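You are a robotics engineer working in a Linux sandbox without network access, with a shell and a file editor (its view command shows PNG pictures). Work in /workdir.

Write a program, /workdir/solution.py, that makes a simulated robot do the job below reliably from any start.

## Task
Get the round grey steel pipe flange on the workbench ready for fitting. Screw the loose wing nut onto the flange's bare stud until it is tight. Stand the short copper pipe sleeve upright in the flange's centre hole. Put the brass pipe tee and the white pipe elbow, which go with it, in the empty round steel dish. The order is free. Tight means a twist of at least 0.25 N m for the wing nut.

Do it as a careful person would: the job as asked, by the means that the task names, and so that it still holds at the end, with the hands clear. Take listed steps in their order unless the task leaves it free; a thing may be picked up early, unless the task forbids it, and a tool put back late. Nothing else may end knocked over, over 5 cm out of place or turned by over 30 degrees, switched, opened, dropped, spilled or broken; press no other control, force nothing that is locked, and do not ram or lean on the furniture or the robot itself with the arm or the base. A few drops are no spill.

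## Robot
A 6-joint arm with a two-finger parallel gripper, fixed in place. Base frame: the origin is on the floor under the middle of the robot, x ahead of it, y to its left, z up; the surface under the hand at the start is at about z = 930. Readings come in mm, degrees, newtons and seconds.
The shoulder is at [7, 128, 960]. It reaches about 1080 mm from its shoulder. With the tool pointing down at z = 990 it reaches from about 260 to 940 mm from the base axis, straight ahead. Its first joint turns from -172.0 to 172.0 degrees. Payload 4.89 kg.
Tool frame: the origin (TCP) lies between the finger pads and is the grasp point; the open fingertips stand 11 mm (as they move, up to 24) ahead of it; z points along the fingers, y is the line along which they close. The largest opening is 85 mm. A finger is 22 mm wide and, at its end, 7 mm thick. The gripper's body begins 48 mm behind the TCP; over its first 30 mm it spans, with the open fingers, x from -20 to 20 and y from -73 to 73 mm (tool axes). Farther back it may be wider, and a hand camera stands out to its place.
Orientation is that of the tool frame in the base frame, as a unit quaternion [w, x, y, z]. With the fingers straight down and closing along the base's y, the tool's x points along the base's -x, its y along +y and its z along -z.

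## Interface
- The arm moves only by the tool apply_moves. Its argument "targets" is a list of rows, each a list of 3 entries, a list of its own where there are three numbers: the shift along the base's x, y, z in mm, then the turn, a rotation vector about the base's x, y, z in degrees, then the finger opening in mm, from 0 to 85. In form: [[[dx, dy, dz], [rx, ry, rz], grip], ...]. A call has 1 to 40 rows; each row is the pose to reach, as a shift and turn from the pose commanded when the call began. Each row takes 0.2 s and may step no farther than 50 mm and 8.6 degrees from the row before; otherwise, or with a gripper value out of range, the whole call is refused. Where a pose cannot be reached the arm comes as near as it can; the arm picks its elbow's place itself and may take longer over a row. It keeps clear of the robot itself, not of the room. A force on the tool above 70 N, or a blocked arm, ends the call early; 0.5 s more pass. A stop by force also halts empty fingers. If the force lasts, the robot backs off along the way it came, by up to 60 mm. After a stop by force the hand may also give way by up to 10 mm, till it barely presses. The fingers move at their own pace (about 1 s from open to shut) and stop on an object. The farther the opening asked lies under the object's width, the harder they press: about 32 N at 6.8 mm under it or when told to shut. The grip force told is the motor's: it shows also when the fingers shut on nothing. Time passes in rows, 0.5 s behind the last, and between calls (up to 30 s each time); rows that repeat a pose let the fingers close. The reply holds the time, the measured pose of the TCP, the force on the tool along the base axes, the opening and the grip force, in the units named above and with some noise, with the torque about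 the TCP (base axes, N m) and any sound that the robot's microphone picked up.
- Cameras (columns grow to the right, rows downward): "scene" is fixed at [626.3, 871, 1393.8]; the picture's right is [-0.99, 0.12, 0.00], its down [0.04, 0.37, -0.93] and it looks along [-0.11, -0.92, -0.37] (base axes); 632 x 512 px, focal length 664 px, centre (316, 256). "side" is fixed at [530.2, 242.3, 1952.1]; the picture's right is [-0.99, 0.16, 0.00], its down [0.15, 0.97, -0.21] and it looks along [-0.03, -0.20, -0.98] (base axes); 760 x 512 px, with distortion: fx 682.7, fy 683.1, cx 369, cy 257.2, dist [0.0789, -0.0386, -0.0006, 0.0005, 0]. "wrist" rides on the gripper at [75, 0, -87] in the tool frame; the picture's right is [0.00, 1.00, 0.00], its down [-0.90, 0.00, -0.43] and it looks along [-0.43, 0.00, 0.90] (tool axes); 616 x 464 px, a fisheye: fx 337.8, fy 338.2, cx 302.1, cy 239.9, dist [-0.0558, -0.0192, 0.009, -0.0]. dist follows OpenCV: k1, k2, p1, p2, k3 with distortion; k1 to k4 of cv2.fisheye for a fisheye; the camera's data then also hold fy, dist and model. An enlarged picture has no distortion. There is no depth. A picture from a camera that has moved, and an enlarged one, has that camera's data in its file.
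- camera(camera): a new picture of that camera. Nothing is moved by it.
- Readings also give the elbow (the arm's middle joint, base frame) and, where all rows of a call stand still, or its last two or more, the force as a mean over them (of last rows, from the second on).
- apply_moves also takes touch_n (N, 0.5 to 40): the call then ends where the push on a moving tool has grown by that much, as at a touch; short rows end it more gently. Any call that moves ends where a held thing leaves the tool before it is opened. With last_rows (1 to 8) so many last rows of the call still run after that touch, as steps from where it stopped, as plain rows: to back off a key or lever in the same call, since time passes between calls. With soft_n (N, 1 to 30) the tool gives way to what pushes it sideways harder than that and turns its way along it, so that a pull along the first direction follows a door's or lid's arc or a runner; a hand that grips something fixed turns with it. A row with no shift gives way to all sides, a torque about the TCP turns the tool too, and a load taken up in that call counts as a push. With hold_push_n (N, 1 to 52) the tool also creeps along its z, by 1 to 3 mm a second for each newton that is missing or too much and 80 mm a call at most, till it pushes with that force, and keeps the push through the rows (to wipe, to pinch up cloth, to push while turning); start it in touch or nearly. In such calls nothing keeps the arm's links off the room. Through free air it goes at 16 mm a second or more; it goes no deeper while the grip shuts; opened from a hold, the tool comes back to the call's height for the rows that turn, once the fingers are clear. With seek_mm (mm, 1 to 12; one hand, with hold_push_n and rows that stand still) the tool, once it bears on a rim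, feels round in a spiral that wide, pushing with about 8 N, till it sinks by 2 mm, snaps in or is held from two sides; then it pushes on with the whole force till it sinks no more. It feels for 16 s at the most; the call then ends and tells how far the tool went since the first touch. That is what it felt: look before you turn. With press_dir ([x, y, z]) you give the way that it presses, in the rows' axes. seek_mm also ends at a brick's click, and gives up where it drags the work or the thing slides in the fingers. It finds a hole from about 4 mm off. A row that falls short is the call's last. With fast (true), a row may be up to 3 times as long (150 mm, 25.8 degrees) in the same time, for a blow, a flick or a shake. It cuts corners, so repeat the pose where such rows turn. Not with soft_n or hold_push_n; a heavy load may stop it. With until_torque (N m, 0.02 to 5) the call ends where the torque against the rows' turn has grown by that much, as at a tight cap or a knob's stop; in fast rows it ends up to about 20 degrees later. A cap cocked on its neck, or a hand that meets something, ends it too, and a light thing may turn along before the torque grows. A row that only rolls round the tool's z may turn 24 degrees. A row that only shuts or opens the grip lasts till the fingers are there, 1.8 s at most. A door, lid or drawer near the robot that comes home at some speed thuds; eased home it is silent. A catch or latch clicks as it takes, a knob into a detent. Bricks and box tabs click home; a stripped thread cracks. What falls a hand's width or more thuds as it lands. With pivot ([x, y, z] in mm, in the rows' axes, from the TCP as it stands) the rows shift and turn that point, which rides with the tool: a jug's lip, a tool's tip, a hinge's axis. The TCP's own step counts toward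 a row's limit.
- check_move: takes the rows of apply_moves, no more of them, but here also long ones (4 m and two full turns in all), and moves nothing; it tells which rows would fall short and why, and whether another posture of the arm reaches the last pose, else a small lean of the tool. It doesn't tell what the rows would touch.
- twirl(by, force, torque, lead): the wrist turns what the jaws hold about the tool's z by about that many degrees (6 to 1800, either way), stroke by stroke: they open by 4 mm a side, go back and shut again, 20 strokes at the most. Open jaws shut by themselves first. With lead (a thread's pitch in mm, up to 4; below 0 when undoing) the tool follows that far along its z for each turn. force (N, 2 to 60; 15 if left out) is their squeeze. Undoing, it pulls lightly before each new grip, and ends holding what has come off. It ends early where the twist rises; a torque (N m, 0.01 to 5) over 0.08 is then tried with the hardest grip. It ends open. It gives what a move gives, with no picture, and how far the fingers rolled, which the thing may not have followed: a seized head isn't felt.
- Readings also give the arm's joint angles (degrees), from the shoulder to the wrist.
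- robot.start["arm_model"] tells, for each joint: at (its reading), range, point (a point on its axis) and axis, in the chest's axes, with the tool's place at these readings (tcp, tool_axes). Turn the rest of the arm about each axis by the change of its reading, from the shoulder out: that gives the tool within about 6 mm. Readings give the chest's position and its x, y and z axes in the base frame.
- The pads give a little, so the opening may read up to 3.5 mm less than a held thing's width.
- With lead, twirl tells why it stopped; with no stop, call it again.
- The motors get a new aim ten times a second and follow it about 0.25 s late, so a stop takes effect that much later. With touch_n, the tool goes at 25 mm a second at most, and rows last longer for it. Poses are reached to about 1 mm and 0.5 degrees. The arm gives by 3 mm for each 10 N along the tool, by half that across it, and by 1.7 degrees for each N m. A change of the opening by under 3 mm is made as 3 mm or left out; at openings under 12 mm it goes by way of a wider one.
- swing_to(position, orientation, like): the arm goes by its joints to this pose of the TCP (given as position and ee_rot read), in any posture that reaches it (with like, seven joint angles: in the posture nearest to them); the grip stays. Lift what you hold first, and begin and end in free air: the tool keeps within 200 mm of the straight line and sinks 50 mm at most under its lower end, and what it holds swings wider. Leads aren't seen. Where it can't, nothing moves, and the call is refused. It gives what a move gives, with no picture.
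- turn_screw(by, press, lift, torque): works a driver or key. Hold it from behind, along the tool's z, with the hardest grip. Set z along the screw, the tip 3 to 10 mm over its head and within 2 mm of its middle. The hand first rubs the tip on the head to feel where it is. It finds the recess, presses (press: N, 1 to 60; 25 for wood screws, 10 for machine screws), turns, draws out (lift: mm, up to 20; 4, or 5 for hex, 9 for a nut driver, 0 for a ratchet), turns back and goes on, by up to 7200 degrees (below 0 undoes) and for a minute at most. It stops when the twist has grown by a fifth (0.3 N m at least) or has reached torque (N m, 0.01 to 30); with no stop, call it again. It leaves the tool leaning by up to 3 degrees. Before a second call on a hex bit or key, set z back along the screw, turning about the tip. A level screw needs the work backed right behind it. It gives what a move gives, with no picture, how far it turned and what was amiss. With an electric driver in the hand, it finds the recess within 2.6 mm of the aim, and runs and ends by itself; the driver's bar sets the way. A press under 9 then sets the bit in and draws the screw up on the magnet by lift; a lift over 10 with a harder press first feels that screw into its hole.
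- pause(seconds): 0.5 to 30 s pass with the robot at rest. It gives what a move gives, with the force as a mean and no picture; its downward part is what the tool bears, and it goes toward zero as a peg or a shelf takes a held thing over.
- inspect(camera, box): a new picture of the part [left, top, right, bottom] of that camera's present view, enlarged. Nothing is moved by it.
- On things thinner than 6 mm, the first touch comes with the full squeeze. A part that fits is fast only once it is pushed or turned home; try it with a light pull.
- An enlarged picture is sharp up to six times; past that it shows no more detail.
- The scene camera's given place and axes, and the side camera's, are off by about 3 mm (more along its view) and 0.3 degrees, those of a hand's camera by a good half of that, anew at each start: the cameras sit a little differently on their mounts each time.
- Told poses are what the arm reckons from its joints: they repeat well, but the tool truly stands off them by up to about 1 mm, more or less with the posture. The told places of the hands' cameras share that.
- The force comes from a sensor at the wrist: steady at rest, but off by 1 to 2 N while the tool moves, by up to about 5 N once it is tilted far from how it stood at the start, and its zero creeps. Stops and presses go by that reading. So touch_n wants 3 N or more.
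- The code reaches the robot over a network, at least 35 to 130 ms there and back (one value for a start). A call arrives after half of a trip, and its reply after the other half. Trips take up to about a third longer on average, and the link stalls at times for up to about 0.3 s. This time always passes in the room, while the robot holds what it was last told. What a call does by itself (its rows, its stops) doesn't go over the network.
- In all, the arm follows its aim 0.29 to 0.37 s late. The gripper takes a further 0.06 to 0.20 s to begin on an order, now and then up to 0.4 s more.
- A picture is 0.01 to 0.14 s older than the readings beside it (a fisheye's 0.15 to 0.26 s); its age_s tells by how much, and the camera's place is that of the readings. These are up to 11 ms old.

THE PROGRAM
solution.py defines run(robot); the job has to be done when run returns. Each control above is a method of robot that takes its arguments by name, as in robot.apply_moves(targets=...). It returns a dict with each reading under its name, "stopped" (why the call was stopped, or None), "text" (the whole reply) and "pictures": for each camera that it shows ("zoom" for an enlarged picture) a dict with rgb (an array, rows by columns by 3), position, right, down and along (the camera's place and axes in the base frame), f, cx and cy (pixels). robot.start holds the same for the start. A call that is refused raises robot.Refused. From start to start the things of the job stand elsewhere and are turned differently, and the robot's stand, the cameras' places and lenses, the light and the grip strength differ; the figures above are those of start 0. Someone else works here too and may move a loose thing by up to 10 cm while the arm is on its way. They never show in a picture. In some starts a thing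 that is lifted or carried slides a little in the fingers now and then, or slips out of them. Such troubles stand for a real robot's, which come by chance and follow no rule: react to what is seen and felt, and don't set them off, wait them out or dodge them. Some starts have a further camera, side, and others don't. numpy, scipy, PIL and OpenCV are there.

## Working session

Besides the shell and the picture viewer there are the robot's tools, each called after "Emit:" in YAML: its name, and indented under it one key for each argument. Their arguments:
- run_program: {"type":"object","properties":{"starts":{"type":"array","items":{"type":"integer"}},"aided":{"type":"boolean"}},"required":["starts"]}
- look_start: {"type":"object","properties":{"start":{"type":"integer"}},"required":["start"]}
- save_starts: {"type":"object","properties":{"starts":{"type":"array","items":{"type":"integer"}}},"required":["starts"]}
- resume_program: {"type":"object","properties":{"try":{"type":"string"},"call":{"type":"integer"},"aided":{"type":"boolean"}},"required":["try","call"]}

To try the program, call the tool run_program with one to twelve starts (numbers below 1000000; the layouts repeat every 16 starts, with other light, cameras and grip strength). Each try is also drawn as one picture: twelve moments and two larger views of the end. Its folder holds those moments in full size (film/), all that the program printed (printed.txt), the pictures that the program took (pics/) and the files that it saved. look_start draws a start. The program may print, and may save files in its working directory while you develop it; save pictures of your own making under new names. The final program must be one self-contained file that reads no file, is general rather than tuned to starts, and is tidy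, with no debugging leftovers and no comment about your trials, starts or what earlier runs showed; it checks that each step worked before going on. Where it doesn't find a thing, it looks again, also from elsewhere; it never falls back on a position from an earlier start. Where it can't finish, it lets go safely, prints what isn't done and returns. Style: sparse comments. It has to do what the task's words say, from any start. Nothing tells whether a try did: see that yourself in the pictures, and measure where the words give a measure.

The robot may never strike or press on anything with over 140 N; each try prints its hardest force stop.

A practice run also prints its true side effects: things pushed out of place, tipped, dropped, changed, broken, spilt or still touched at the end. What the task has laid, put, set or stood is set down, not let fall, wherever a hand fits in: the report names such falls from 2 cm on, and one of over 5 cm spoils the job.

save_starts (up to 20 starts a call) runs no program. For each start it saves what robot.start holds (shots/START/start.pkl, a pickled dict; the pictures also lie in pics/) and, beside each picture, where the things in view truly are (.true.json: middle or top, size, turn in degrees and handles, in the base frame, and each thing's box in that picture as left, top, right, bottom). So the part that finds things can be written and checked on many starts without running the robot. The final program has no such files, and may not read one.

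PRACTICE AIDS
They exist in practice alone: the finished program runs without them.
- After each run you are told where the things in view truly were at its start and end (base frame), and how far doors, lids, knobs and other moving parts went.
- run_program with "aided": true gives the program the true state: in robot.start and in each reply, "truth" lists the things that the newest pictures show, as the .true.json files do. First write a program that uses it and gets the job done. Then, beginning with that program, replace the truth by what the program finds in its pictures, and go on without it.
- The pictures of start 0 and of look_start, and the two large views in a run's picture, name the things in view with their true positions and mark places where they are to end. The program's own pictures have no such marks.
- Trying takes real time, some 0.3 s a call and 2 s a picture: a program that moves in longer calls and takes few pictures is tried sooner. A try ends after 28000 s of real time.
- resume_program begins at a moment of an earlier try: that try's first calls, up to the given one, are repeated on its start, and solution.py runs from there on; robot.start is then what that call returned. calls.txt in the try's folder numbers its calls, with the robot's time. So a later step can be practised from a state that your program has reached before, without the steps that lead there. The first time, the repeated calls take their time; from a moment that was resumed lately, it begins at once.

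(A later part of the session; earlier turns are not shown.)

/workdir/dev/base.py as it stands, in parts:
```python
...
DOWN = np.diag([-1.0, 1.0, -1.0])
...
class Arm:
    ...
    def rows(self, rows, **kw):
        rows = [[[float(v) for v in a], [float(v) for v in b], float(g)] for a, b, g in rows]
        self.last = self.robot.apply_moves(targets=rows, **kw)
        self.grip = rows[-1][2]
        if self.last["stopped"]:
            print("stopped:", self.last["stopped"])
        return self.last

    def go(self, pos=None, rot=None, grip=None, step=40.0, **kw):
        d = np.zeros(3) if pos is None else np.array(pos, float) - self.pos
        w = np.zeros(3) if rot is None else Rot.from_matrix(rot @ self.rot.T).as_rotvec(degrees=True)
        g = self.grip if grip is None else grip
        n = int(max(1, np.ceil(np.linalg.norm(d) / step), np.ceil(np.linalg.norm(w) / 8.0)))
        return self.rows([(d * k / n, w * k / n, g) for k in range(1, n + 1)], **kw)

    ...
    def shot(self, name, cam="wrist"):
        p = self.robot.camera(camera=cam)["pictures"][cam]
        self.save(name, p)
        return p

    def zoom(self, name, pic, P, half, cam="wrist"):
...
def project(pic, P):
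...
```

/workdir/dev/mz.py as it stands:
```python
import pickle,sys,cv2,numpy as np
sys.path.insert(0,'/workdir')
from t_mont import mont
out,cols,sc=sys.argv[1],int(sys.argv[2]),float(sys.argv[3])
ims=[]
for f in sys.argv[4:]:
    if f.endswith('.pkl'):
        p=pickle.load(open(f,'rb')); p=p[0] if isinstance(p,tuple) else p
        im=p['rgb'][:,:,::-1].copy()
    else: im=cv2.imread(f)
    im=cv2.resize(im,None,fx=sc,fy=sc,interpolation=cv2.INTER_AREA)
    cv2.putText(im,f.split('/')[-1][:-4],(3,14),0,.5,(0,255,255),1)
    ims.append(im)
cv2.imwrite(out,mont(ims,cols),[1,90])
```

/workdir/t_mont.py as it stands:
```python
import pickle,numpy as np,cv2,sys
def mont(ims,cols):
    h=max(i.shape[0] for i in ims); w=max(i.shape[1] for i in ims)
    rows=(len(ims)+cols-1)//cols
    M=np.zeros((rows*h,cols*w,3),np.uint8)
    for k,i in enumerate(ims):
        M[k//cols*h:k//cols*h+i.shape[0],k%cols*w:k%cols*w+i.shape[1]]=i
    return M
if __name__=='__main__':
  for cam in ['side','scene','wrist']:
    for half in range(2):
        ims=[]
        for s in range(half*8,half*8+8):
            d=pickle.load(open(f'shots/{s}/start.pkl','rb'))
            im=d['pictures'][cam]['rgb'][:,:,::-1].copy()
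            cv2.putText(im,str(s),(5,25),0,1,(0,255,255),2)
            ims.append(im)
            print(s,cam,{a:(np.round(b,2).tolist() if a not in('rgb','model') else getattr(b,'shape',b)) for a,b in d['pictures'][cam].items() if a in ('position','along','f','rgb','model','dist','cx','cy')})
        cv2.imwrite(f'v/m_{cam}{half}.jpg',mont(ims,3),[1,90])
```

View /workdir/v/a.jpg

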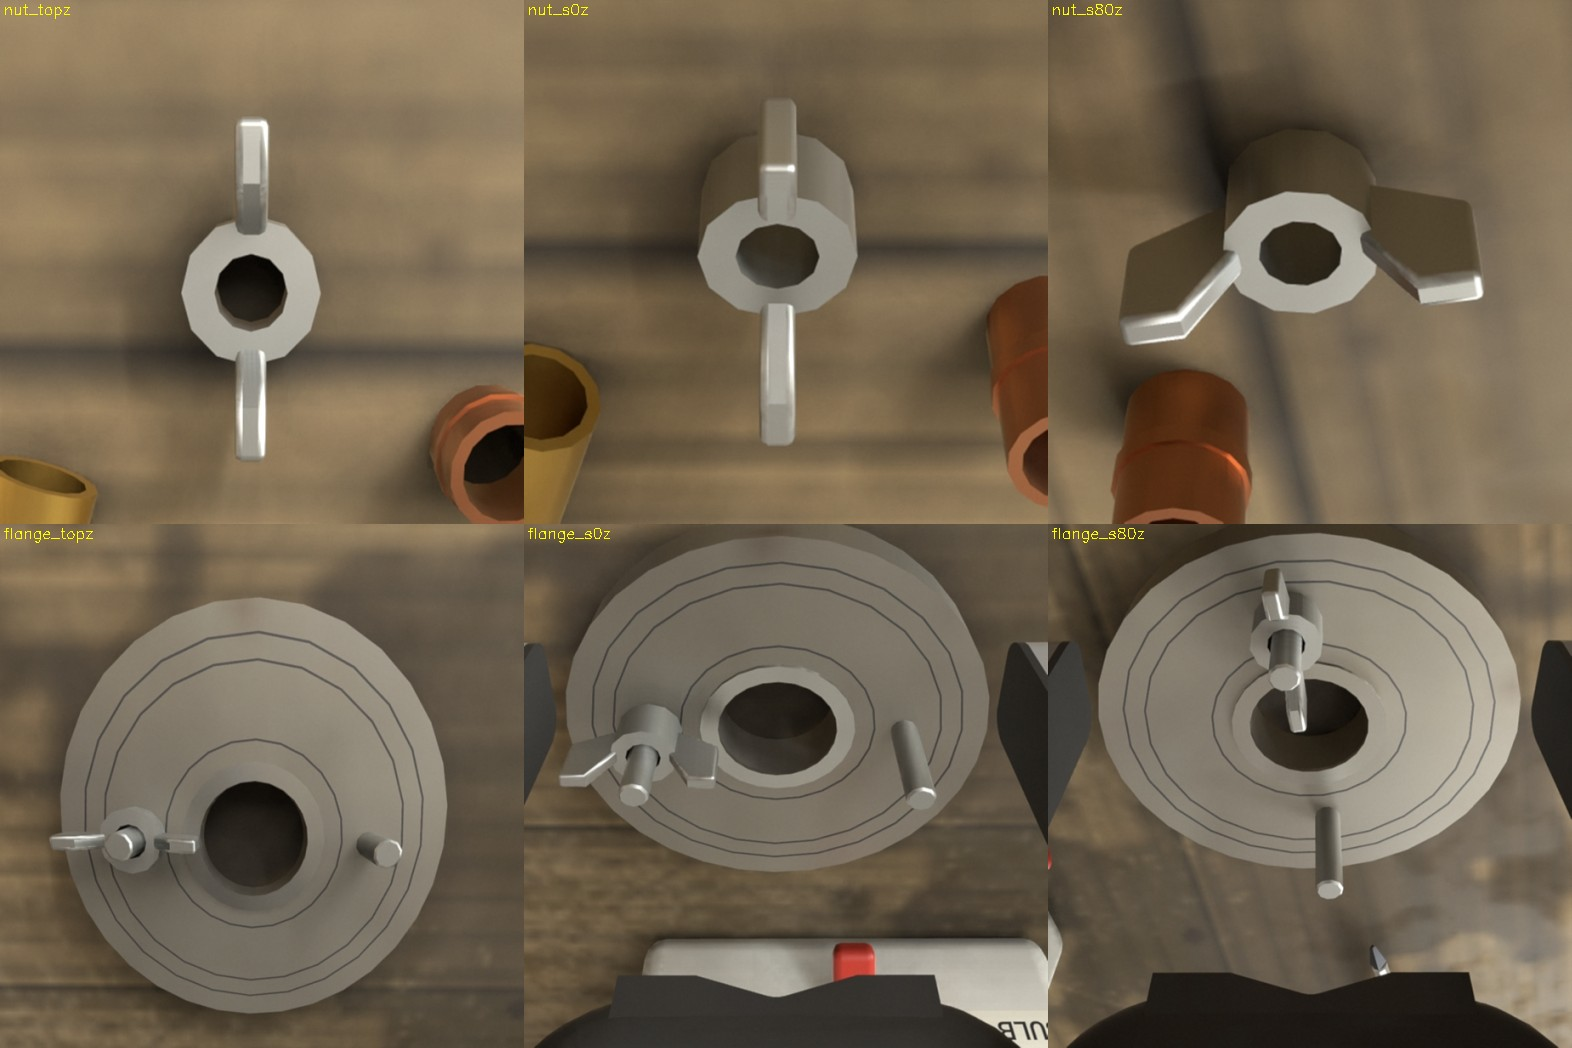

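View /workdir/v/b.jpg

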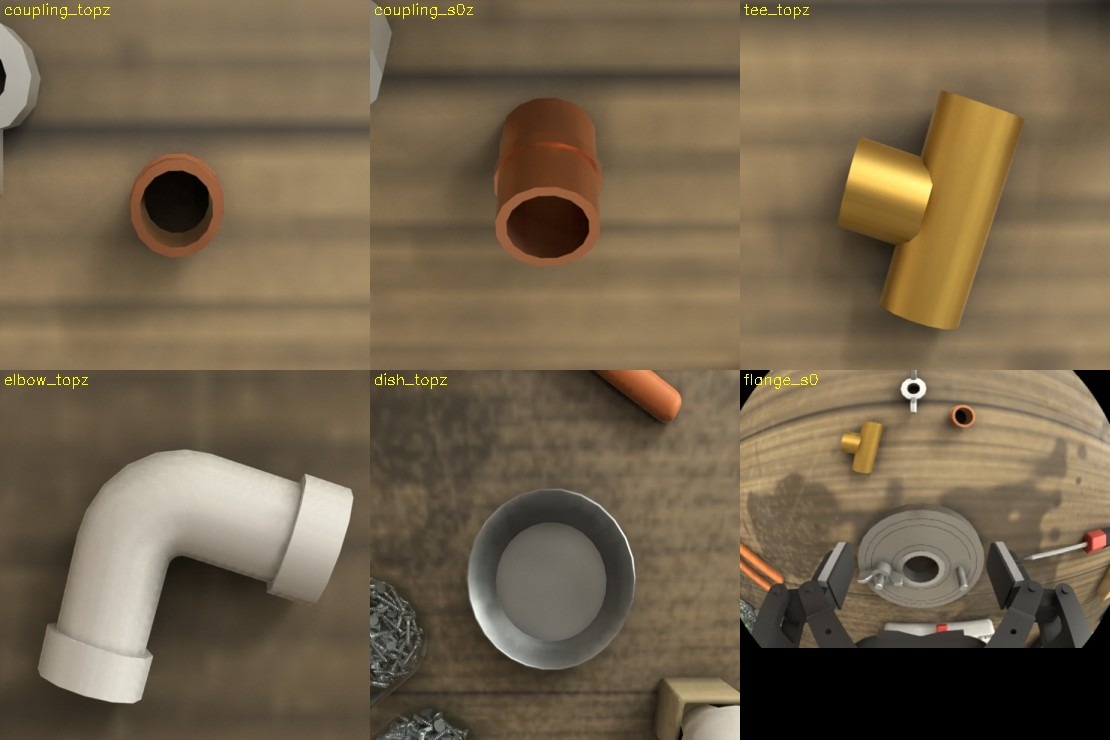

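```bash
cd /workdir; cat > dev/util.py <<'E'
import sys,pickle,cv2,numpy as np
sys.path.insert(0,'/workdir'); sys.path.insert(0,'/workdir/dev')
from base import project
from t_mont import mont
def load(f):
    p=pickle.load(open(f,'rb')); return p[0] if isinstance(p,tuple) else p
def rect(pic,c,half,res):
    g=np.arange(-half,half+1e-6,res)
    X,Y=np.meshgrid(g,g,indexing='ij')
    P=np.stack([c[0]+X,c[1]+Y,np.full_like(X,c[2])],-1)
    uv=project(pic,P).astype(np.float32)
    return cv2.remap(pic['rgb'],uv[...,0],uv[...,1],cv2.INTER_LINEAR)
def ray(p,u,v):
    d=p['right']*(u-p['cx'])/p['f']+p['down']*(v-p['cy'])/p['f']+p['along']; return d/np.linalg.norm(d)
def tri(obs):
    A=np.zeros((3,3));b=np.zeros(3)
    for p,u,v in obs:
        d=ray(p,u,v);M=np.eye(3)-np.outer(d,d);A+=M;b+=M@p['position']
    X=np.linalg.solve(A,b)
    return X,[np.round(np.linalg.norm(np.cross(ray(p,u,v),X-p['position'])),2) for p,u,v in obs]
def onz(p,u,v,z):
    d=ray(p,u,v); return p['position']+d*(z-p['position'][2])/d[2]
E
cat > /tmp/a.py <<'E'
import sys; sys.path.insert(0,'/workdir/dev')
from util import *
np.set_printoptions(precision=2,suppress=True)
R='runs/002_start0/'
L=lambda n:load(R+n+'.pkl')
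s=1/0.85
def px(col,row,x,y): return ((x-524*col)*s,(y-524*row)*s)
ft,f0,f8=L('flange_topz'),L('flange_s0z'),L('flange_s80z')
print('stud top',tri([(ft,*px(0,1,388,852)),(f0,*px(1,1,921,798)),(f8,*px(2,1,1329,889))]))
print('stud2 top',tri([(ft,*px(0,1,118,844)),(f0,*px(1,1,634,795)),(f8,*px(2,1,1285,678))]))
nt,n0,n8=L('nut_topz'),L('nut_s0z'),L('nut_s80z')
print('hub top',tri([(nt,*px(0,0,251,292)),(n0,*px(1,0,777,256)),(n8,*px(2,0,1300,253))]))
ims=[]
for z in (945,948):
  for p in (ft,f0,f8):
    im=rect(p,[643,205,z],62,0.25)[:,:,::-1].copy()
    for r in (15,19,25,43,49,57): cv2.circle(im,(248,248),r*4,(0,255,0),1)
    ims.append(im)
cv2.imwrite('v/a.jpg',mont(ims,3))
E
python3 /tmp/a.py
```

```text
stud top (array([643.64, 239.37, 969.59]), [np.float64(0.67), np.float64(0.09), np.float64(0.6)])
stud2 top (array([642. , 167.5, 970.4]), [np.float64(0.64), np.float64(0.14), np.float64(0.73)])
hub top (array([490.47, 198.58, 941.45]), [np.float64(0.59), np.float64(0.26), np.float64(0.78)])
```

View /workdir/v/a.jpg

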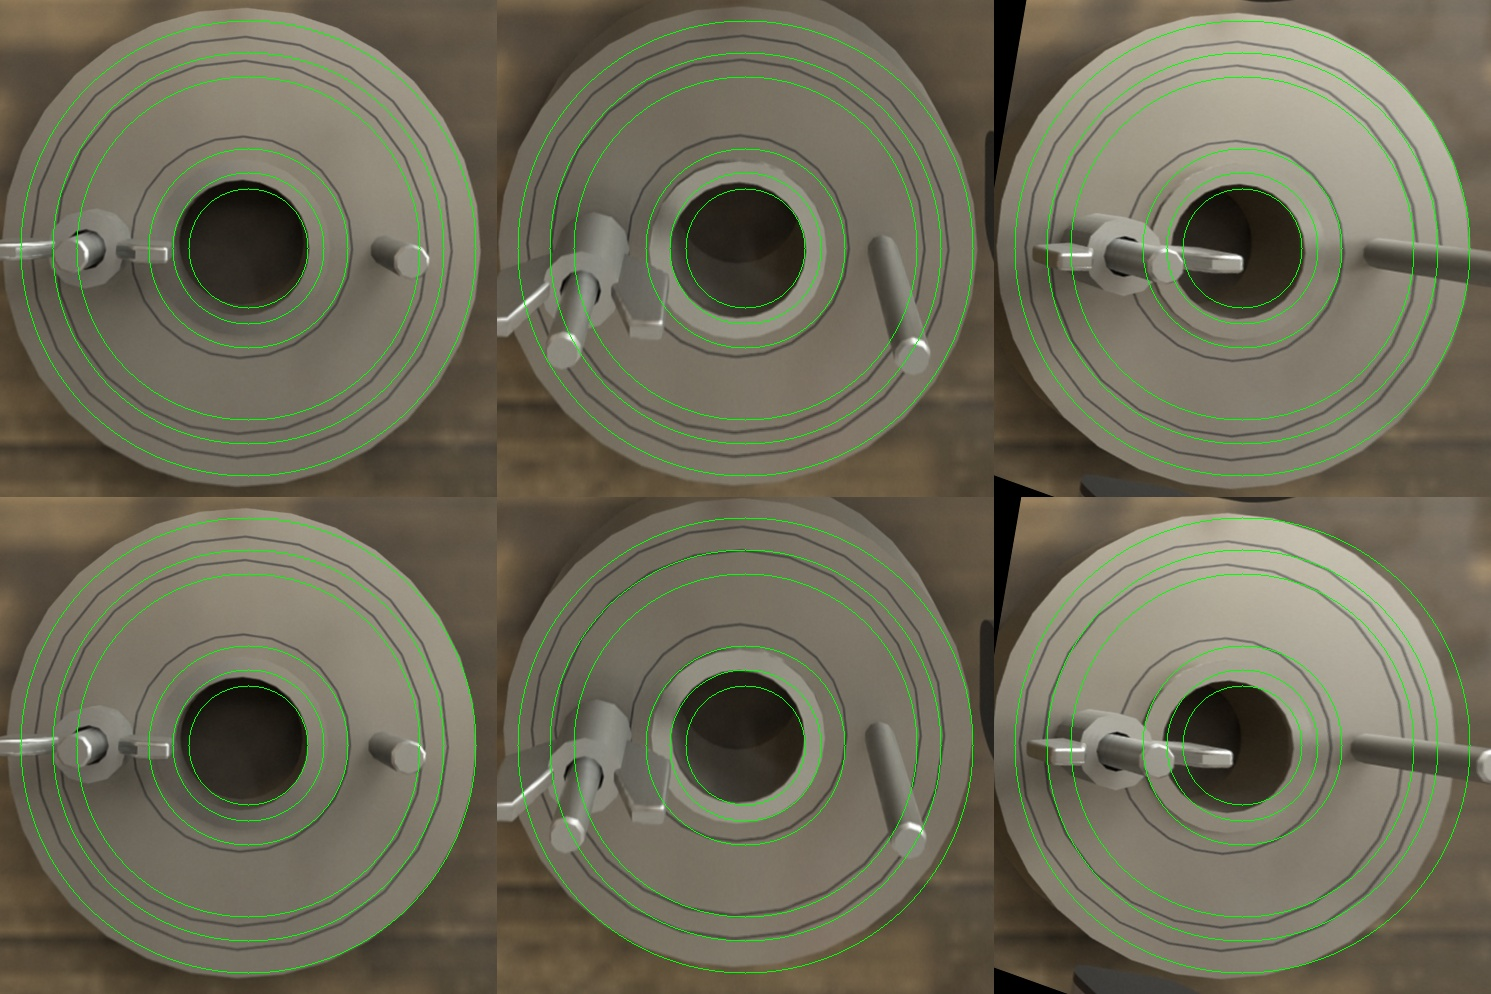

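```bash
cd /workdir; cat >> dev/base.py <<'E'


def show(a, tag=""):
    r = a.last
    R = a.rot
    yaw = np.degrees(np.arctan2(-R[1, 0], -R[0, 0]))
    extra = [l for l in r["text"].split("\n") if not l.startswith(("time_s", "position", "ee_rot", "force:", "torque:", "grip_width", "grasp_force", "joint", "elbow", "chest"))]
    nuts = [(o["centre"], o["yaw"], o["tilt"]) for o in r.get("truth", []) if o["name"] in ("wing nut", "steel flange")] if tag.startswith("T") else ""
    print(tag, r["time_s"], r["position"], "yaw %.1f" % yaw, "z", np.round(R[:2, 2] * 57.3, 2), "F", r["force"], "T", r["torque"], "g", r["grip_width"], r["grasp_force"], "j6", r["joint angles"][-1], extra, nuts)


def exact(a, pos, rot, **kw):
    a.go(pos, rot, **kw)
    for _ in range(2):
        if np.linalg.norm(a.pos - pos) > 0.25:
            a.go(pos, rot)
            show(a, " fine")
E
cat dev/base.py > solution.py; cat >> solution.py <<'E'

def run(robot):
    a = Arm(robot)
    a.go([560, 120, 1050], DOWN); show(a)
    for g in (85, 50, 20):
        a.go([440, 100, 965], DOWN, grip=g); show(a)
        a.rows([([0, 0, -4 * k], [0, 0, 0], g) for k in range(1, 10)], touch_n=4); show(a, "touch %d" % g)
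        a.last = robot.pause(seconds=0.5); show(a)
        a.go(a.pos + [0, 0, 20])
    a.go([440, 100, 1020], DOWN, grip=34)
    exact(a, np.array([490, 200, 1000.]), DOWN); show(a)
    exact(a, np.array([490, 200, 957.]), DOWN); show(a)
    p = a.shot("pre"); a.zoom("prez", p, [490, 200, 940], 60)
    a.go(grip=0); show(a, "closed")
    a.go([490, 200, 1020]); show(a, "lift")
    p = a.shot("held"); a.zoom("heldz", p, a.pos - [0, 0, 17], 60)
    a.go([643.6, 241, 1020]); show(a)
    exact(a, np.array([643.6, 241, 1002.]), DOWN); show(a)
    p = a.shot("over"); a.zoom("overz", p, a.pos - [0, 0, 22], 60)
    a.rows([([0, 0, -1.5 * k], [0, 0, 0], 0) for k in range(1, 12)], touch_n=4); show(a, "touch")
    a.last = robot.pause(seconds=0.5); show(a)
    p = a.shot("on"); a.zoom("onz", p, a.pos - [0, 0, 22], 60)
    a.last = robot.camera(camera="scene"); show(a, "T")
E
```

```text
(no output)
```

Emit:
run_program:
  starts: [0]
  aided: true

```text
start 0: the program crashed; ended at 36 s after 37 calls; force stops 0; side effects: wing nut is still touched; picture: runs/003_start0/film.png
truly, at the start (base frame, mm): steel flange middle [643.0, 205.0, 950.0], turned -91.0 degrees; copper coupling middle [511.0, 234.0, 940.0], turned 148.0 degrees; plastic elbow middle [440.0, -59.0, 940.0], turned -107.0 degrees; parts dish middle [820.0, -78.0, 946.0], turned 161.0 degrees; brass tee middle [531.0, 159.0, 938.0], turned 163.0 degrees; wing nut middle [490.0, 200.0, 940.0], turned 180.0 degrees; wing nut middle [642.0, 169.0, 955.0], turned -91.0 degrees; cross-head screwdriver middle [630.0, 410.0, 942.0], turned -85.0 degrees; bulb tester switch middle [738.0, 230.0, 958.0], turned to -0.0 degrees (shut 0.0, open 50.0)
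truly, at the end (base frame, mm): steel flange middle [643.0, 205.0, 950.0], turned -91.0 degrees; copper coupling middle [511.0, 234.0, 940.0], turned 148.0 degrees; plastic elbow middle [440.0, -59.0, 940.0], turned -107.0 degrees; parts dish middle [820.0, -78.0, 946.0], turned 161.0 degrees; brass tee middle [531.0, 159.0, 938.0], turned 163.0 degrees; wing nut middle [643.0, 241.0, 968.0], turned -180.0 degrees; wing nut middle [642.0, 169.0, 955.0], turned -91.0 degrees; bulb tester switch middle [738.0, 230.0, 958.0], turned to -0.0 degrees (shut 0.0, open 50.0); bulb tester middle [810.0, 230.0, 986.0], turned -90.0 degrees; cross-head screwdriver middle [630.0, 410.0, 942.0], turned -85.0 degrees; bulb tester cord middle [919.0, 156.0, 1012.0]; water pump pliers middle [649.0, -101.0, 938.0], turned -120.0 degrees; light bulb middle [910.0, 30.0, 989.0], turned 180.0 degrees; bulb stand middle [910.0, 30.0, 952.0], turned 180.0 degrees; bulb tester plug middle [951.0, 150.0, 1168.0], turned -90.0 degrees; screwdriver dock middle [950.0, 490.0, 944.0], turned -90.0 degrees
truly, parts that move: bulb tester switch turns from 0 (shut) to 50 (open) degrees: -0 at the start, -0 to -0 on the way, -0 at the end; drafting lamp switch turns from 0 (shut) to 50 (open) degrees: -0 at the start, -0 to -0 on the way, -0 at the end; drafting lamp post turns from -60 (shut) to 60 (open) degrees: 0 at the start, 0 to 0 on the way, 0 at the end; right wood screw slides from 0 (shut) to 20 (open) mm: 0 at the start, 0 to 0 on the way, 0 at the end
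sked; the commanded pose now lies on the row's line, as far along as the tool got"] 
 17.1 [440.1, 100.1, 953.9] yaw -0.1 z [0. 0.] F [0.3, -0.6, 0.6] T [0.11, 0.03, 0.01] g 20.4 0.0 j6 -5.1 ['mean force: [0.19, -0.5, 0.55]'] 
 fine 21.3 [490.7, 199.8, 1000.6] yaw -0.1 z [0. 0.] F [0.0, -0.9, -0.3] T [0.12, -0.04, 0.0] g 34.4 0.0 j6 8.6 [] 
 fine 22.2 [489.5, 200.0, 999.4] yaw 0.5 z [0. 0.] F [-0.5, -0.9, -0.5] T [0.13, -0.06, -0.02] g 34.4 0.1 j6 8.1 [] 
 22.2 [489.5, 200.0, 999.4] yaw 0.5 z [0. 0.] F [-0.5, -0.9, -0.5] T [0.13, -0.06, -0.02] g 34.4 0.1 j6 8.1 [] 
 fine 24.1 [489.5, 199.3, 957.3] yaw -0.1 z [0. 0.] F [0.4, 0.7, -0.7] T [-0.09, 0.06, 0.0] g 34.4 0.0 j6 8.5 [] 
 fine 25.0 [490.3, 199.9, 956.9] yaw -0.1 z [0. 0.] F [0.2, 0.4, 0.0] T [-0.07, 0.01, -0.01] g 34.4 0.0 j6 8.6 [] 
 25.0 [490.3, 199.9, 956.9] yaw -0.1 z [0. 0.] F [0.2, 0.4, 0.0] T [-0.07, 0.01, -0.01] g 34.4 0.0 j6 8.6 [] 
closed 26.5 [490.4, 199.9, 957.0] yaw -0.1 z [0. 0.] F [0.3, 0.2, -0.1] T [-0.02, 0.02, -0.01] g 15.5 31.9 j6 8.6 ['mean force: [0.55, 0.23, 0.06]'] 
lift 27.6 [489.7, 200.1, 1020.8] yaw -0.1 z [0. 0.] F [-0.8, -0.5, -0.1] T [0.08, -0.11, -0.03] g 15.5 31.9 j6 8.6 [] 
 29.2 [644.2, 241.7, 1018.5] yaw -0.1 z [0. 0.] F [0.3, -0.3, -0.9] T [0.04, 0.0, -0.02] g 15.5 31.8 j6 10.3 [] 
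 fine 30.9 [644.2, 241.4, 1002.6] yaw -0.1 z [0. 0.] F [-0.1, -0.8, -0.5] T [0.12, -0.06, -0.02] g 15.5 31.2 j6 10.3 [] 
 fine 31.8 [643.0, 240.6, 1001.5] yaw 0.3 z [0. 0.] F [0.2, -0.6, -0.3] T [0.12, 0.01, -0.02] g 15.5 31.8 j6 9.7 [] 
 31.8 [643.0, 240.6, 1001.5] yaw 0.3 z [0. 0.] F [0.2, -0.6, -0.3] T [0.12, 0.01, -0.02] g 15.5 31.8 j6 9.7 [] 
touch 34.8 [643.2, 240.6, 984.9] yaw 0.3 z [0. 0.] F [0.0, 0.3, 0.0] T [-0.02, -0.01, -0.01] g 15.5 31.7 j6 9.7 [] 
 35.8 [643.3, 240.6, 985.0] yaw 0.3 z [0. 0.] F [0.3, 0.1, 0.1] T [0.01, 0.02, 0.01] g 15.5 30.8 j6 9.7 ['mean force: [0.11, 0.13, 0.17]'] 
Traceback (most recent call last):
  File "solution.py", line 119, in run
    a.last = robot.camera(camera="scene"); show(a, "T")
                                           ~~~~^^^^^^^^
  File "solution.py", line 84, in show
    R = a.rot
        ^^^^^
  File "solution.py", line 26, in rot
    w, x, y, z = self.last["ee_rot"]
                 ~~~~~~~~~^^^^^^^^^^
KeyError: 'ee_rot'
```

```bash
cd /workdir; head -12 runs/003_start0/printed.txt | cut -c1-520; tail -8 runs/003_start0/calls.txt; cd runs/003_start0;  python3 ../../dev/mz.py ../../v/a.jpg 3 0.7 prez.pkl heldz.pkl overz.pkl onz.pkl on.pkl
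```

```text
 2.3 [559.8, 120.1, 1050.0] yaw -0.1 z [-0.11  0.11] F [0.4, -0.8, 0.0] T [0.1, 0.06, -0.01] g 85.3 0.0 j6 -1.6 [] 
 3.7 [439.3, 100.1, 964.7] yaw -0.1 z [0.11 0.11] F [0.4, -0.1, -0.3] T [0.01, 0.07, 0.01] g 85.3 0.1 j6 -5.2 [] 
stopped: stopped in row 8: the force on the tool changed by as much as was asked; the commanded pose now lies on the row's line, as far along as the tool got
touch 85 6.0 [439.9, 100.0, 940.6] yaw -0.1 z [0. 0.] F [0.7, 0.2, 0.8] T [-0.05, 0.05, 0.0] g 85.3 0.3 j6 -5.1 ["stopped in row 8: the force on the tool changed by as much as was asked; the commanded pose now lies on the row's line, as far along as the tool got"] 
 7.0 [439.7, 100.0, 940.6] yaw -0.1 z [0. 0.] F [0.5, 0.0, 0.3] T [0.0, 0.05, 0.0] g 85.3 0.3 j6 -5.1 ['mean force: [0.52, -0.02, 0.42]'] 
 9.4 [440.6, 99.9, 964.6] yaw 0.5 z [0. 0.] F [0.4, -1.2, -0.1] T [0.17, 0.05, -0.02] g 50.4 0.1 j6 -5.6 [] 
stopped: stopped in row 6: the force on the tool changed by as much as was asked; the commanded pose now lies on the row's line, as far along as the tool got
touch 50 11.1 [440.9, 100.2, 950.7] yaw 0.5 z [0. 0.] F [0.4, 0.0, 0.7] T [0.02, 0.0, -0.01] g 50.4 0.0 j6 -5.6 ["stopped in row 6: the force on the tool changed by as much as was asked; the commanded pose now lies on the row's line, as far along as the tool got"] 
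 12.1 [440.9, 100.2, 950.6] yaw 0.5 z [0. 0.] F [0.2, 0.3, 0.2] T [-0.03, 0.01, -0.02] g 50.4 0.0 j6 -5.6 ['mean force: [0.23, 0.23, 0.4]'] 
 14.5 [439.8, 100.2, 964.9] yaw -0.1 z [0. 0.] F [0.2, -0.3, 0.2] T [0.06, 0.02, -0.01] g 20.4 0.0 j6 -5.1 [] 
stopped: stopped in row 5: the force on the tool changed by as much as was asked; the commanded pose now lies on the row's line, as far along as the tool got
touch 20 16.0 [440.3, 100.1, 953.9] yaw -0.1 z [0. 0.] F [0.5, -0.6, 1.2] T [0.11, 0.01, -0.01] g 20.4 0.1 j6 -5.1 ["stopped in row 5: the force on the tool changed by as much as was asked; the commanded pose now lies on the row's line, as far along as the tool got"] 
30 31.8 s apply_moves
31 31.8 s camera
32 31.9 s inspect
33 34.8 s apply_moves
34 35.8 s pause
35 35.9 s camera
36 35.9 s inspect
37 36.0 s camera
```

View /workdir/v/a.jpg

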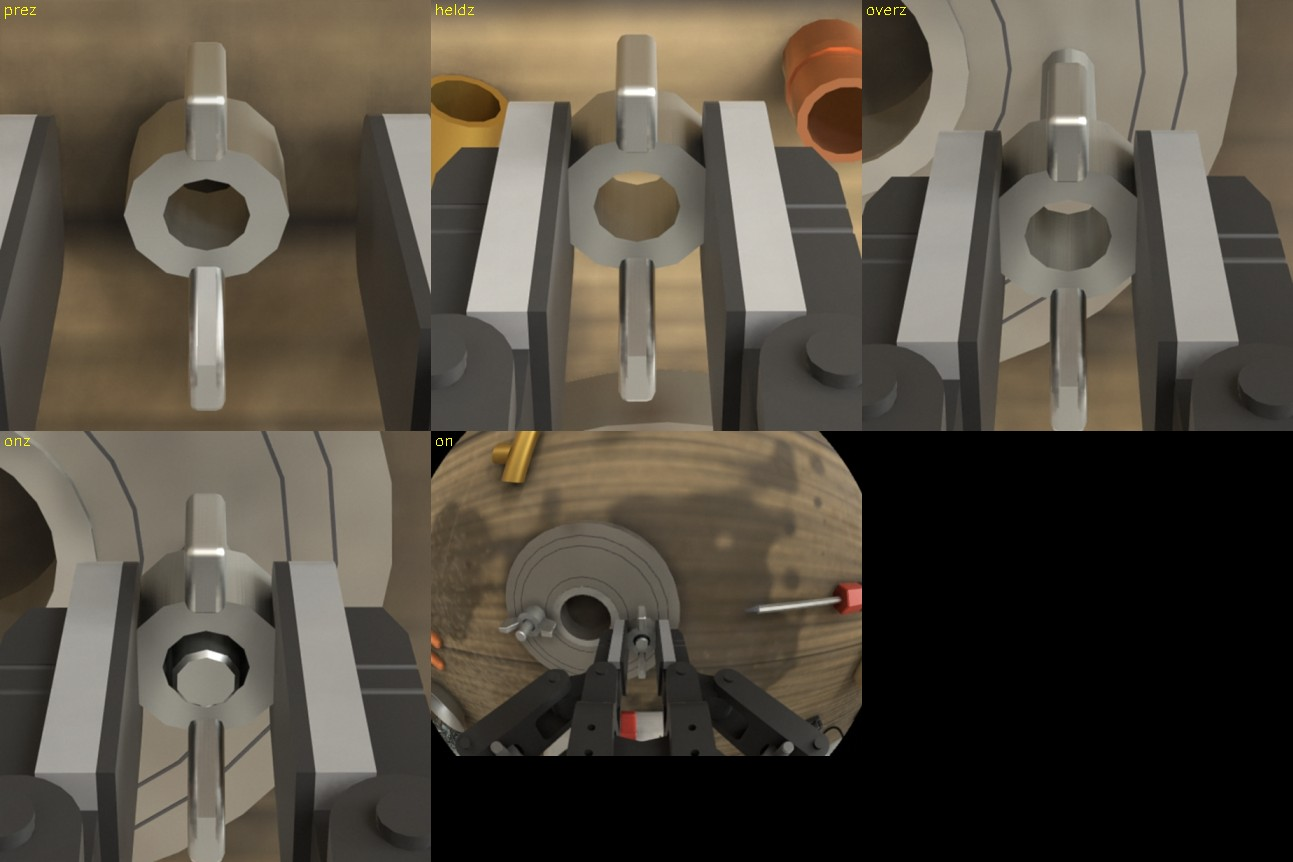

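```bash
cd /workdir; sed -i 's/for l in r\["text"\].split("\\n") if not l.startswith((/for l in [x[:150] for x in r["text"].split("\\n")] if not l.startswith((/; s/        if self.last\["stopped"\]:/        if False:/' dev/base.py; cat dev/base.py > solution.py; cat >> solution.py <<'E'

def truth(a):
    r = a.robot.camera(camera="wrist")
    print("   truth", [(o["centre"], o["yaw"], o["tilt"]) for o in r.get("truth", []) if o["name"] in ("wing nut", "steel flange")])

def run(robot):
    a = Arm(robot)
    a.grip = 0
    a.last = robot.pause(seconds=0.5); show(a)
    a.rows([([0, 0, -1 * k], [0, 0, 0], 0) for k in range(1, 12)], touch_n=4); show(a, "touch")
    a.last = robot.pause(seconds=0.5); show(a)
    truth(a)
    a.rows([([0, 0, 0], [0, 0, 0], 0)] * 5, hold_push_n=5); show(a, "push")
    truth(a)
    for k in range(4):
        a.rows([([0, 0, 0], [0, 0, -10 * k], 0) for k in range(1, 5)], hold_push_n=5, until_torque=0.3); show(a, "turn")
    truth(a)
    p = a.shot("on"); a.zoom("onz", p, a.pos - [0, 0, 22], 60)
E
```

```text
(no output)
```

Emit:
resume_program:
  try: "003_start0"
  call: 34
  aided: true

```text
start 0: the program ran to its end; ended at 48 s after 13 calls; force stops 0; side effects: wing nut is still touched; picture: runs/004_start0/film.png
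truly, at the start (base frame, mm): steel flange middle [643.0, 205.0, 950.0], turned -91.0 degrees; copper coupling middle [511.0, 234.0, 940.0], turned 148.0 degrees; plastic elbow middle [440.0, -59.0, 940.0], turned -107.0 degrees; parts dish middle [820.0, -78.0, 946.0], turned 161.0 degrees; brass tee middle [531.0, 159.0, 938.0], turned 163.0 degrees; wing nut middle [490.0, 200.0, 940.0], turned 180.0 degrees; wing nut middle [642.0, 169.0, 955.0], turned -91.0 degrees; cross-head screwdriver middle [630.0, 410.0, 942.0], turned -85.0 degrees; bulb tester switch middle [738.0, 230.0, 958.0], turned to -0.0 degrees (shut 0.0, open 50.0)
truly, at the end (base frame, mm): steel flange middle [643.0, 205.0, 950.0], turned -91.0 degrees; copper coupling middle [511.0, 234.0, 940.0], turned 148.0 degrees; plastic elbow middle [440.0, -59.0, 940.0], turned -107.0 degrees; parts dish middle [820.0, -78.0, 946.0], turned 161.0 degrees; brass tee middle [531.0, 159.0, 938.0], turned 163.0 degrees; wing nut middle [643.0, 241.0, 962.0], turned 21.0 degrees; wing nut middle [642.0, 169.0, 955.0], turned -91.0 degrees; bulb tester switch middle [738.0, 230.0, 958.0], turned to -0.0 degrees (shut 0.0, open 50.0); bulb tester middle [810.0, 230.0, 986.0], turned -90.0 degrees; cross-head screwdriver middle [630.0, 410.0, 942.0], turned -85.0 degrees; bulb tester cord middle [919.0, 156.0, 1012.0]; water pump pliers middle [649.0, -101.0, 938.0], turned -120.0 degrees; light bulb middle [910.0, 30.0, 989.0], turned 180.0 degrees; bulb stand middle [910.0, 30.0, 952.0], turned 180.0 degrees; bulb tester plug middle [951.0, 150.0, 1168.0], turned -90.0 degrees
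truly, parts that move: bulb tester switch turns from 0 (shut) to 50 (open) degrees: -0 at the start, -0 to -0 on the way, -0 at the end; drafting lamp switch turns from 0 (shut) to 50 (open) degrees: -0 at the start, -0 to -0 on the way, -0 at the end; drafting lamp post turns from -60 (shut) to 60 (open) degrees: 0 at the start, 0 to 0 on the way, 0 at the end; cordless screwdriver bit turns from 0 (shut) to 360 (open) degrees: -0 at the start, -0 to -0 on the way, -0 at the end
 36.8 [643.3, 240.8, 984.8] yaw 0.5 z [0. 0.] F [-0.1, 0.1, 0.1] T [0.02, -0.03, 0.0] g 15.5 31.6 j6 9.7 ['mean force: [0.09, 0.14, 0.15]'] 
touch 38.9 [643.3, 240.7, 979.5] yaw 0.5 z [0. 0.] F [-0.9, 0.0, -2.5] T [0.02, -0.16, -0.01] g 15.5 31.7 j6 9.7 ["stopped in row 8: the force on the tool changed by as much as was asked; the commanded pose now lies on the row's line, as far along as the tool got"] 
 40.0 [643.2, 240.7, 980.6] yaw 0.5 z [0. 0.] F [-0.5, -0.6, -0.9] T [0.08, -0.05, -0.03] g 15.5 31.8 j6 9.7 ['mean force: [-0.48, -0.34, -1.39]'] 
   truth [([643.0, 205.0, 950.0], -91.0, 0), ([643.0, 241.0, 964.0], -179.0, 0), ([642.0, 169.0, 955.0], -91.0, 0)]
push 41.7 [643.5, 240.6, 979.5] yaw 0.5 z [0. 0.] F [-1.0, 0.0, 4.1] T [-0.01, 0.03, -0.01] g 15.5 32.0 j6 9.7 ['mean force: [-0.9, -0.16, 4.49]'] 
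   truth [([643.0, 205.0, 950.0], -91.0, 0), ([643.0, 241.0, 963.0], -179.0, 0), ([642.0, 169.0, 955.0], -91.0, 0)]
turn 43.2 [643.4, 240.5, 979.4] yaw -39.3 z [ 0.11 -0.04] F [-1.4, -0.2, 4.6] T [-0.01, 0.02, 0.03] g 15.5 32.1 j6 49.5 [] 
turn 44.7 [643.3, 240.4, 979.2] yaw -79.4 z [ 0.01 -0.16] F [-0.7, -0.4, 4.3] T [0.04, 0.1, 0.06] g 15.5 31.3 j6 89.6 [] 
turn 46.1 [643.2, 240.4, 979.1] yaw -119.5 z [ 0.06 -0.1 ] F [-1.5, -0.4, 4.5] T [0.06, -0.03, 0.03] g 15.5 31.5 j6 129.7 [] 
turn 47.6 [643.2, 240.5, 979.0] yaw -159.4 z [ 0.02 -0.11] F [-0.1, -0.7, 4.0] T [0.08, 0.18, 0.01] g 15.5 32.0 j6 169.6 [] 
   truth [([643.0, 205.0, 950.0], -91.0, 0), ([643.0, 241.0, 962.0], 21.0, 0), ([642.0, 169.0, 955.0], -91.0, 0)]
```

```bash
cd /workdir; cat dev/base.py > solution.py; cat >> solution.py <<'E'

def truth(a):
    r = a.robot.camera(camera="wrist")
    print("   truth", [(o["centre"], o["yaw"], o["tilt"]) for o in r.get("truth", []) if o["name"] in ("wing nut", "steel flange")])

def run(robot):
    a = Arm(robot)
    a.grip = 0
    a.last = robot.pause(seconds=0.5); show(a)
    Z = [0, 0, 0]
    for s in range(20):
        back = 180
        if s == 0: a.rows([(Z, Z, 0)]); 
        p0 = a.pos
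        a.rows([(Z, Z, 26)]); 
        rows = [([0, 0, 22], Z, 26)] * 2 + [([0, 0, 22], [0, 0, back * k / 8], 26) for k in range(1, 9)] + [([0, 0, 22], [0, 0, back], 26)]
        a.rows(rows)
        a.go(p0); 
        a.rows([(Z, Z, 0)]); show(a, "shut")
        r = a.rows([(Z, [0, 0, -12 * k], 0) for k in range(1, 16)], hold_push_n=4, until_torque=0.15); show(a, "turn")
        if s % 4 == 0: truth(a)
        if r["stopped"]: break
    truth(a)
    a.last = robot.pause(seconds=0.5); show(a)
    for k in range(16):
        a.rows([(Z, [0, 0, -3], 0)] * 3); show(a, "tight")
        if k % 4 == 3: truth(a)
    p = a.shot("on"); a.zoom("onz", p, a.pos - [0, 0, 22], 60)
E
```

```text
(no output)
```

Emit:
resume_program:
  try: "004_start0"
  call: 44
  aided: true

```text
start 0: the program ran to its end; ended at 196 s after 89 calls; force stops 0; side effects: wing nut is still touched; picture: runs/005_start0/film.png
truly, at the start (base frame, mm): steel flange middle [643.0, 205.0, 950.0], turned -91.0 degrees; copper coupling middle [511.0, 234.0, 940.0], turned 148.0 degrees; plastic elbow middle [440.0, -59.0, 940.0], turned -107.0 degrees; parts dish middle [820.0, -78.0, 946.0], turned 161.0 degrees; brass tee middle [531.0, 159.0, 938.0], turned 163.0 degrees; wing nut middle [490.0, 200.0, 940.0], turned 180.0 degrees; wing nut middle [642.0, 169.0, 955.0], turned -91.0 degrees; cross-head screwdriver middle [630.0, 410.0, 942.0], turned -85.0 degrees; bulb tester switch middle [738.0, 230.0, 958.0], turned to -0.0 degrees (shut 0.0, open 50.0)
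truly, at the end (base frame, mm): steel flange middle [621.0, 214.0, 950.0], turned -130.0 degrees; copper coupling middle [511.0, 234.0, 940.0], turned 148.0 degrees; plastic elbow middle [440.0, -59.0, 940.0], turned -107.0 degrees; parts dish middle [820.0, -78.0, 946.0], turned 161.0 degrees; brass tee middle [531.0, 159.0, 938.0], turned 163.0 degrees; wing nut middle [644.0, 242.0, 956.0], turned 138.0 degrees; wing nut middle [598.0, 187.0, 955.0], turned -130.0 degrees; bulb tester switch middle [738.0, 230.0, 958.0], turned to -0.0 degrees (shut 0.0, open 50.0); bulb tester middle [810.0, 230.0, 986.0], turned -90.0 degrees; cross-head screwdriver middle [630.0, 410.0, 942.0], turned -85.0 degrees; bulb tester cord middle [919.0, 156.0, 1012.0]; water pump pliers middle [649.0, -101.0, 938.0], turned -120.0 degrees; bulb stand middle [910.0, 30.0, 952.0], turned 180.0 degrees; light bulb middle [910.0, 30.0, 989.0], turned 180.0 degrees; bulb tester plug middle [951.0, 150.0, 1168.0], turned -90.0 degrees; screwdriver dock middle [950.0, 490.0, 944.0], turned -90.0 degrees
truly, parts that move: bulb tester switch turns from 0 (shut) to 50 (open) degrees: -0 at the start, -0 to -0 on the way, -0 at the end; cordless screwdriver bit turns from 0 (shut) to 360 (open) degrees: -0 at the start, -0 to -0 on the way, -0 at the end
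6]'] 
tight 180.2 [645.5, 241.1, 972.1] yaw -8.9 z [ 0.11 -0.01] F [1.7, -0.6, -0.5] T [0.03, 0.04, 0.24] g 16.0 31.4 j6 19.2 ['mean force: [1.56, -0.6, -0.4]'] 
   truth [([641.0, 205.0, 950.0], -94.0, 0), ([644.0, 241.0, 956.0], 174.0, 0), ([639.0, 170.0, 955.0], -94.0, 0)]
tight 181.5 [645.0, 241.1, 972.1] yaw -11.9 z [ 0.23 -0.02] F [2.5, -0.7, 0.2] T [-0.03, -0.02, 0.22] g 16.0 31.7 j6 22.1 ['mean force: [2.44, -0.42, 0.15]'] 
tight 182.8 [645.2, 241.1, 972.1] yaw -14.9 z [0.16 0.33] F [1.1, 0.0, 0.1] T [0.01, 0.0, 0.21] g 16.0 31.8 j6 25.1 ['mean force: [1.25, -0.29, 0.12]'] 
tight 184.1 [645.3, 241.0, 972.1] yaw -18.4 z [0.36 0.06] F [3.3, -0.2, 0.4] T [-0.04, 0.0, 0.19] g 16.0 31.8 j6 28.5 ['mean force: [2.76, -0.02, 0.42]'] 
tight 185.3 [645.6, 241.0, 972.1] yaw -21.1 z [-0.2   0.15] F [1.9, -0.2, 0.4] T [0.03, 0.0, 0.22] g 16.0 31.8 j6 31.2 ['mean force: [1.66, -0.08, 0.53]'] 
   truth [([634.0, 207.0, 950.0], -106.0, 0), ([644.0, 242.0, 956.0], 162.0, 0), ([624.0, 172.0, 955.0], -106.0, 0)]
tight 186.7 [645.3, 240.9, 972.1] yaw -24.1 z [-0.2   0.16] F [1.1, -0.5, -0.6] T [0.04, 0.08, 0.18] g 16.0 32.1 j6 34.2 ['mean force: [1.2, -0.58, -0.17]'] 
tight 187.9 [645.3, 240.7, 972.1] yaw -27.1 z [0. 0.] F [3.9, -0.8, -0.8] T [-0.02, 0.07, 0.18] g 16.0 32.4 j6 37.2 ['mean force: [3.6, -0.68, -0.71]'] 
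tight 189.2 [645.5, 240.9, 972.1] yaw -30.3 z [0.06 0.22] F [3.4, -0.7, -0.9] T [0.0, -0.04, 0.16] g 16.0 31.8 j6 40.4 ['mean force: [2.01, -1.52, -0.6]'] 
tight 190.4 [644.9, 240.7, 972.2] yaw -33.1 z [0.18 0.19] F [2.2, -0.8, 0.6] T [-0.02, 0.01, 0.21] g 16.0 31.6 j6 43.2 ['mean force: [2.11, -0.87, 0.45]'] 
   truth [([627.0, 210.0, 950.0], -118.0, 0), ([644.0, 242.0, 956.0], 150.0, 0), ([610.0, 178.0, 955.0], -118.0, 0)]
tight 191.8 [645.2, 240.6, 972.3] yaw -36.4 z [0.04 0.11] F [1.0, -0.4, 0.0] T [-0.03, 0.03, 0.21] g 16.0 31.9 j6 46.5 ['mean force: [1.17, -0.57, 0.15]'] 
tight 193.0 [645.7, 241.0, 972.4] yaw -39.2 z [ 0.11 -0.04] F [1.8, -1.7, -0.3] T [-0.03, 0.01, 0.21] g 16.0 32.2 j6 49.3 ['mean force: [1.57, -1.4, -0.11]'] 
tight 194.3 [645.1, 241.2, 972.2] yaw -42.1 z [0.12 0.32] F [0.8, 0.2, 0.0] T [-0.09, 0.16, 0.19] g 16.0 32.3 j6 52.2 ['mean force: [1.55, -0.25, 0.05]'] 
tight 195.6 [645.5, 240.8, 972.3] yaw -45.3 z [0.04 0.11] F [0.9, -0.6, 0.1] T [-0.01, 0.01, 0.22] g 16.0 31.6 j6 55.4 ['mean force: [0.98, -0.56, 0.18]'] 
   truth [([621.0, 214.0, 950.0], -130.0, 0), ([644.0, 242.0, 956.0], 138.0, 0), ([598.0, 187.0, 955.0], -130.0, 0)]
```

```bash
cd /workdir; head -40 runs/005_start0/printed.txt | cut -c1-200 | grep -v "^shut"
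```

```text
 48.7 [643.2, 240.8, 979.0] yaw -159.4 z [ 0.02 -0.11] F [-0.1, -0.7, 4.0] T [0.09, 0.18, 0.01] g 15.5 31.6 j6 169.6 ['mean force: [-0.2, -0.68, 4.1]'] 
turn 59.7 [643.2, 240.7, 978.5] yaw -159.7 z [ 0.17 -0.32] F [-0.2, 0.4, 2.7] T [-0.02, -0.02, 0.03] g 15.5 31.7 j6 170.0 [] 
   truth [([643.0, 205.0, 950.0], -91.0, 0), ([643.0, 241.0, 961.0], -159.0, 0), ([642.0, 169.0, 955.0], -91.0, 0)]
turn 70.6 [643.0, 240.7, 978.1] yaw -159.7 z [-0.09 -0.13] F [-2.9, -0.4, 3.4] T [0.11, 0.16, 0.02] g 15.5 31.6 j6 169.9 [] 
turn 80.9 [644.5, 241.2, 977.8] yaw -159.5 z [0.32 0.17] F [3.5, 2.3, 3.7] T [-0.05, -0.12, 0.04] g 15.5 31.2 j6 169.6 [] 
turn 91.0 [643.6, 240.8, 977.3] yaw -159.6 z [-0.09 -0.13] F [-3.0, 1.0, 5.1] T [-0.07, 0.11, 0.04] g 15.5 31.4 j6 169.8 [] 
turn 101.6 [644.7, 241.4, 977.0] yaw -159.4 z [0.34 0.06] F [3.4, 2.6, 3.7] T [-0.03, -0.06, 0.03] g 15.5 32.1 j6 169.6 [] 
   truth [([643.0, 205.0, 950.0], -92.0, 0), ([644.0, 241.0, 959.0], -159.0, 0), ([642.0, 169.0, 955.0], -92.0, 0)]
turn 112.2 [644.0, 241.2, 975.8] yaw -159.6 z [-0.21 -0.15] F [-3.6, -0.5, 4.0] T [0.16, 0.03, 0.03] g 15.5 32.2 j6 169.9 [] 
turn 122.5 [645.0, 241.3, 975.2] yaw -159.5 z [0.32 0.17] F [3.0, 3.1, 3.1] T [0.01, -0.13, 0.03] g 15.5 31.7 j6 169.7 [] 
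turn 132.9 [644.6, 241.3, 974.1] yaw -159.9 z [-0.05 -0.36] F [-0.5, 0.4, 4.5] T [0.05, 0.08, 0.02] g 15.5 31.7 j6 170.1 [] 
turn 145.0 [644.9, 241.5, 973.4] yaw -159.6 z [ 0.36 -0.05] F [2.5, -0.3, 4.0] T [0.02, -0.03, 0.03] g 15.5 31.5 j6 169.9 [] 
   truth [([643.0, 205.0, 950.0], -92.0, 0), ([645.0, 241.0, 957.0], -159.0, 0), ([642.0, 169.0, 955.0], -92.0, 0)]
turn 155.2 [644.3, 241.0, 972.8] yaw -159.6 z [-0.11 -0.02] F [-4.0, 0.2, 4.5] T [0.0, 0.05, 0.05] g 15.5 32.0 j6 169.8 [] 
turn 166.2 [644.7, 241.5, 972.3] yaw -159.5 z [0.21 0.15] F [4.9, 1.5, 3.5] T [-0.03, -0.09, 0.02] g 15.5 32.3 j6 169.6 [] 
turn 174.1 [644.5, 240.9, 972.2] yaw 2.1 z [-0.12  0.34] F [-1.5, 0.1, -0.1] T [0.02, 0.01, -0.27] g 16.0 32.1 j6 8.1 ['stopped in row 4: the torque grew by the amount asked; the commanded pose is now
   truth [([644.0, 205.0, 950.0], -88.0, 0), ([643.0, 241.0, 956.0], -180.0, 0), ([645.0, 169.0, 955.0], -88.0, 0)]
 175.2 [644.5, 240.9, 972.2] yaw 2.2 z [-0.12  0.23] F [-2.2, -0.2, -0.4] T [0.05, 0.08, -0.24] g 16.0 31.8 j6 7.9 ['mean force: [-2.12, -0.03, -0.27]'] 
tight 176.4 [645.2, 240.9, 972.2] yaw -0.3 z [-0.23  0.23] F [0.4, -0.1, -1.1] T [0.07, 0.02, 0.06] g 15.5 31.6 j6 10.3 ['mean force: [-0.4, 0.1, -0.76]'] 
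tight 177.7 [645.4, 240.9, 972.2] yaw -3.0 z [-0.11  0.23] F [1.6, 0.6, -0.4] T [-0.07, 0.1, 0.2] g 15.5 31.7 j6 13.0 ['mean force: [1.4, 0.52, 0.11]'] 
tight 178.9 [645.4, 241.0, 972.2] yaw -6.1 z [0.12 0.11] F [3.0, -0.4, 0.0] T [0.03, -0.08, 0.19] g 16.0 32.5 j6 16.2 ['mean force: [2.67, -0.37, 0.06]'] 
tight 180.2 [645.5, 241.1, 972.1] yaw -8.9 z [ 0.11 -0.01] F [1.7, -0.6, -0.5] T [0.03, 0.04, 0.24] g 16.0 31.4 j6 19.2 ['mean force: [1.56, -0.6, -0.4]'] 
   truth [([641.0, 205.0, 950.0], -94.0, 0), ([644.0, 241.0, 956.0], 174.0, 0), ([639.0, 170.0, 955.0], -94.0, 0)]
tight 181.5 [645.0, 241.1, 972.1] yaw -11.9 z [ 0.23 -0.02] F [2.5, -0.7, 0.2] T [-0.03, -0.02, 0.22] g 16.0 31.7 j6 22.1 ['mean force: [2.44, -0.42, 0.15]'] 
tight 182.8 [645.2, 241.1, 972.1] yaw -14.9 z [0.16 0.33] F [1.1, 0.0, 0.1] T [0.01, 0.0, 0.21] g 16.0 31.8 j6 25.1 ['mean force: [1.25, -0.29, 0.12]'] 
tight 184.1 [645.3, 241.0, 972.1] yaw -18.4 z [0.36 0.06] F [3.3, -0.2, 0.4] T [-0.04, 0.0, 0.19] g 16.0 31.8 j6 28.5 ['mean force: [2.76, -0.02, 0.42]'] 
tight 185.3 [645.6, 241.0, 972.1] yaw -21.1 z [-0.2   0.15] F [1.9, -0.2, 0.4] T [0.03, 0.0, 0.22] g 16.0 31.8 j6 31.2 ['mean force: [1.66, -0.08, 0.53]'] 
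   truth [([634.0, 207.0, 950.0], -106.0, 0), ([644.0, 242.0, 956.0], 162.0, 0), ([624.0, 172.0, 955.0], -106.0, 0)]
```

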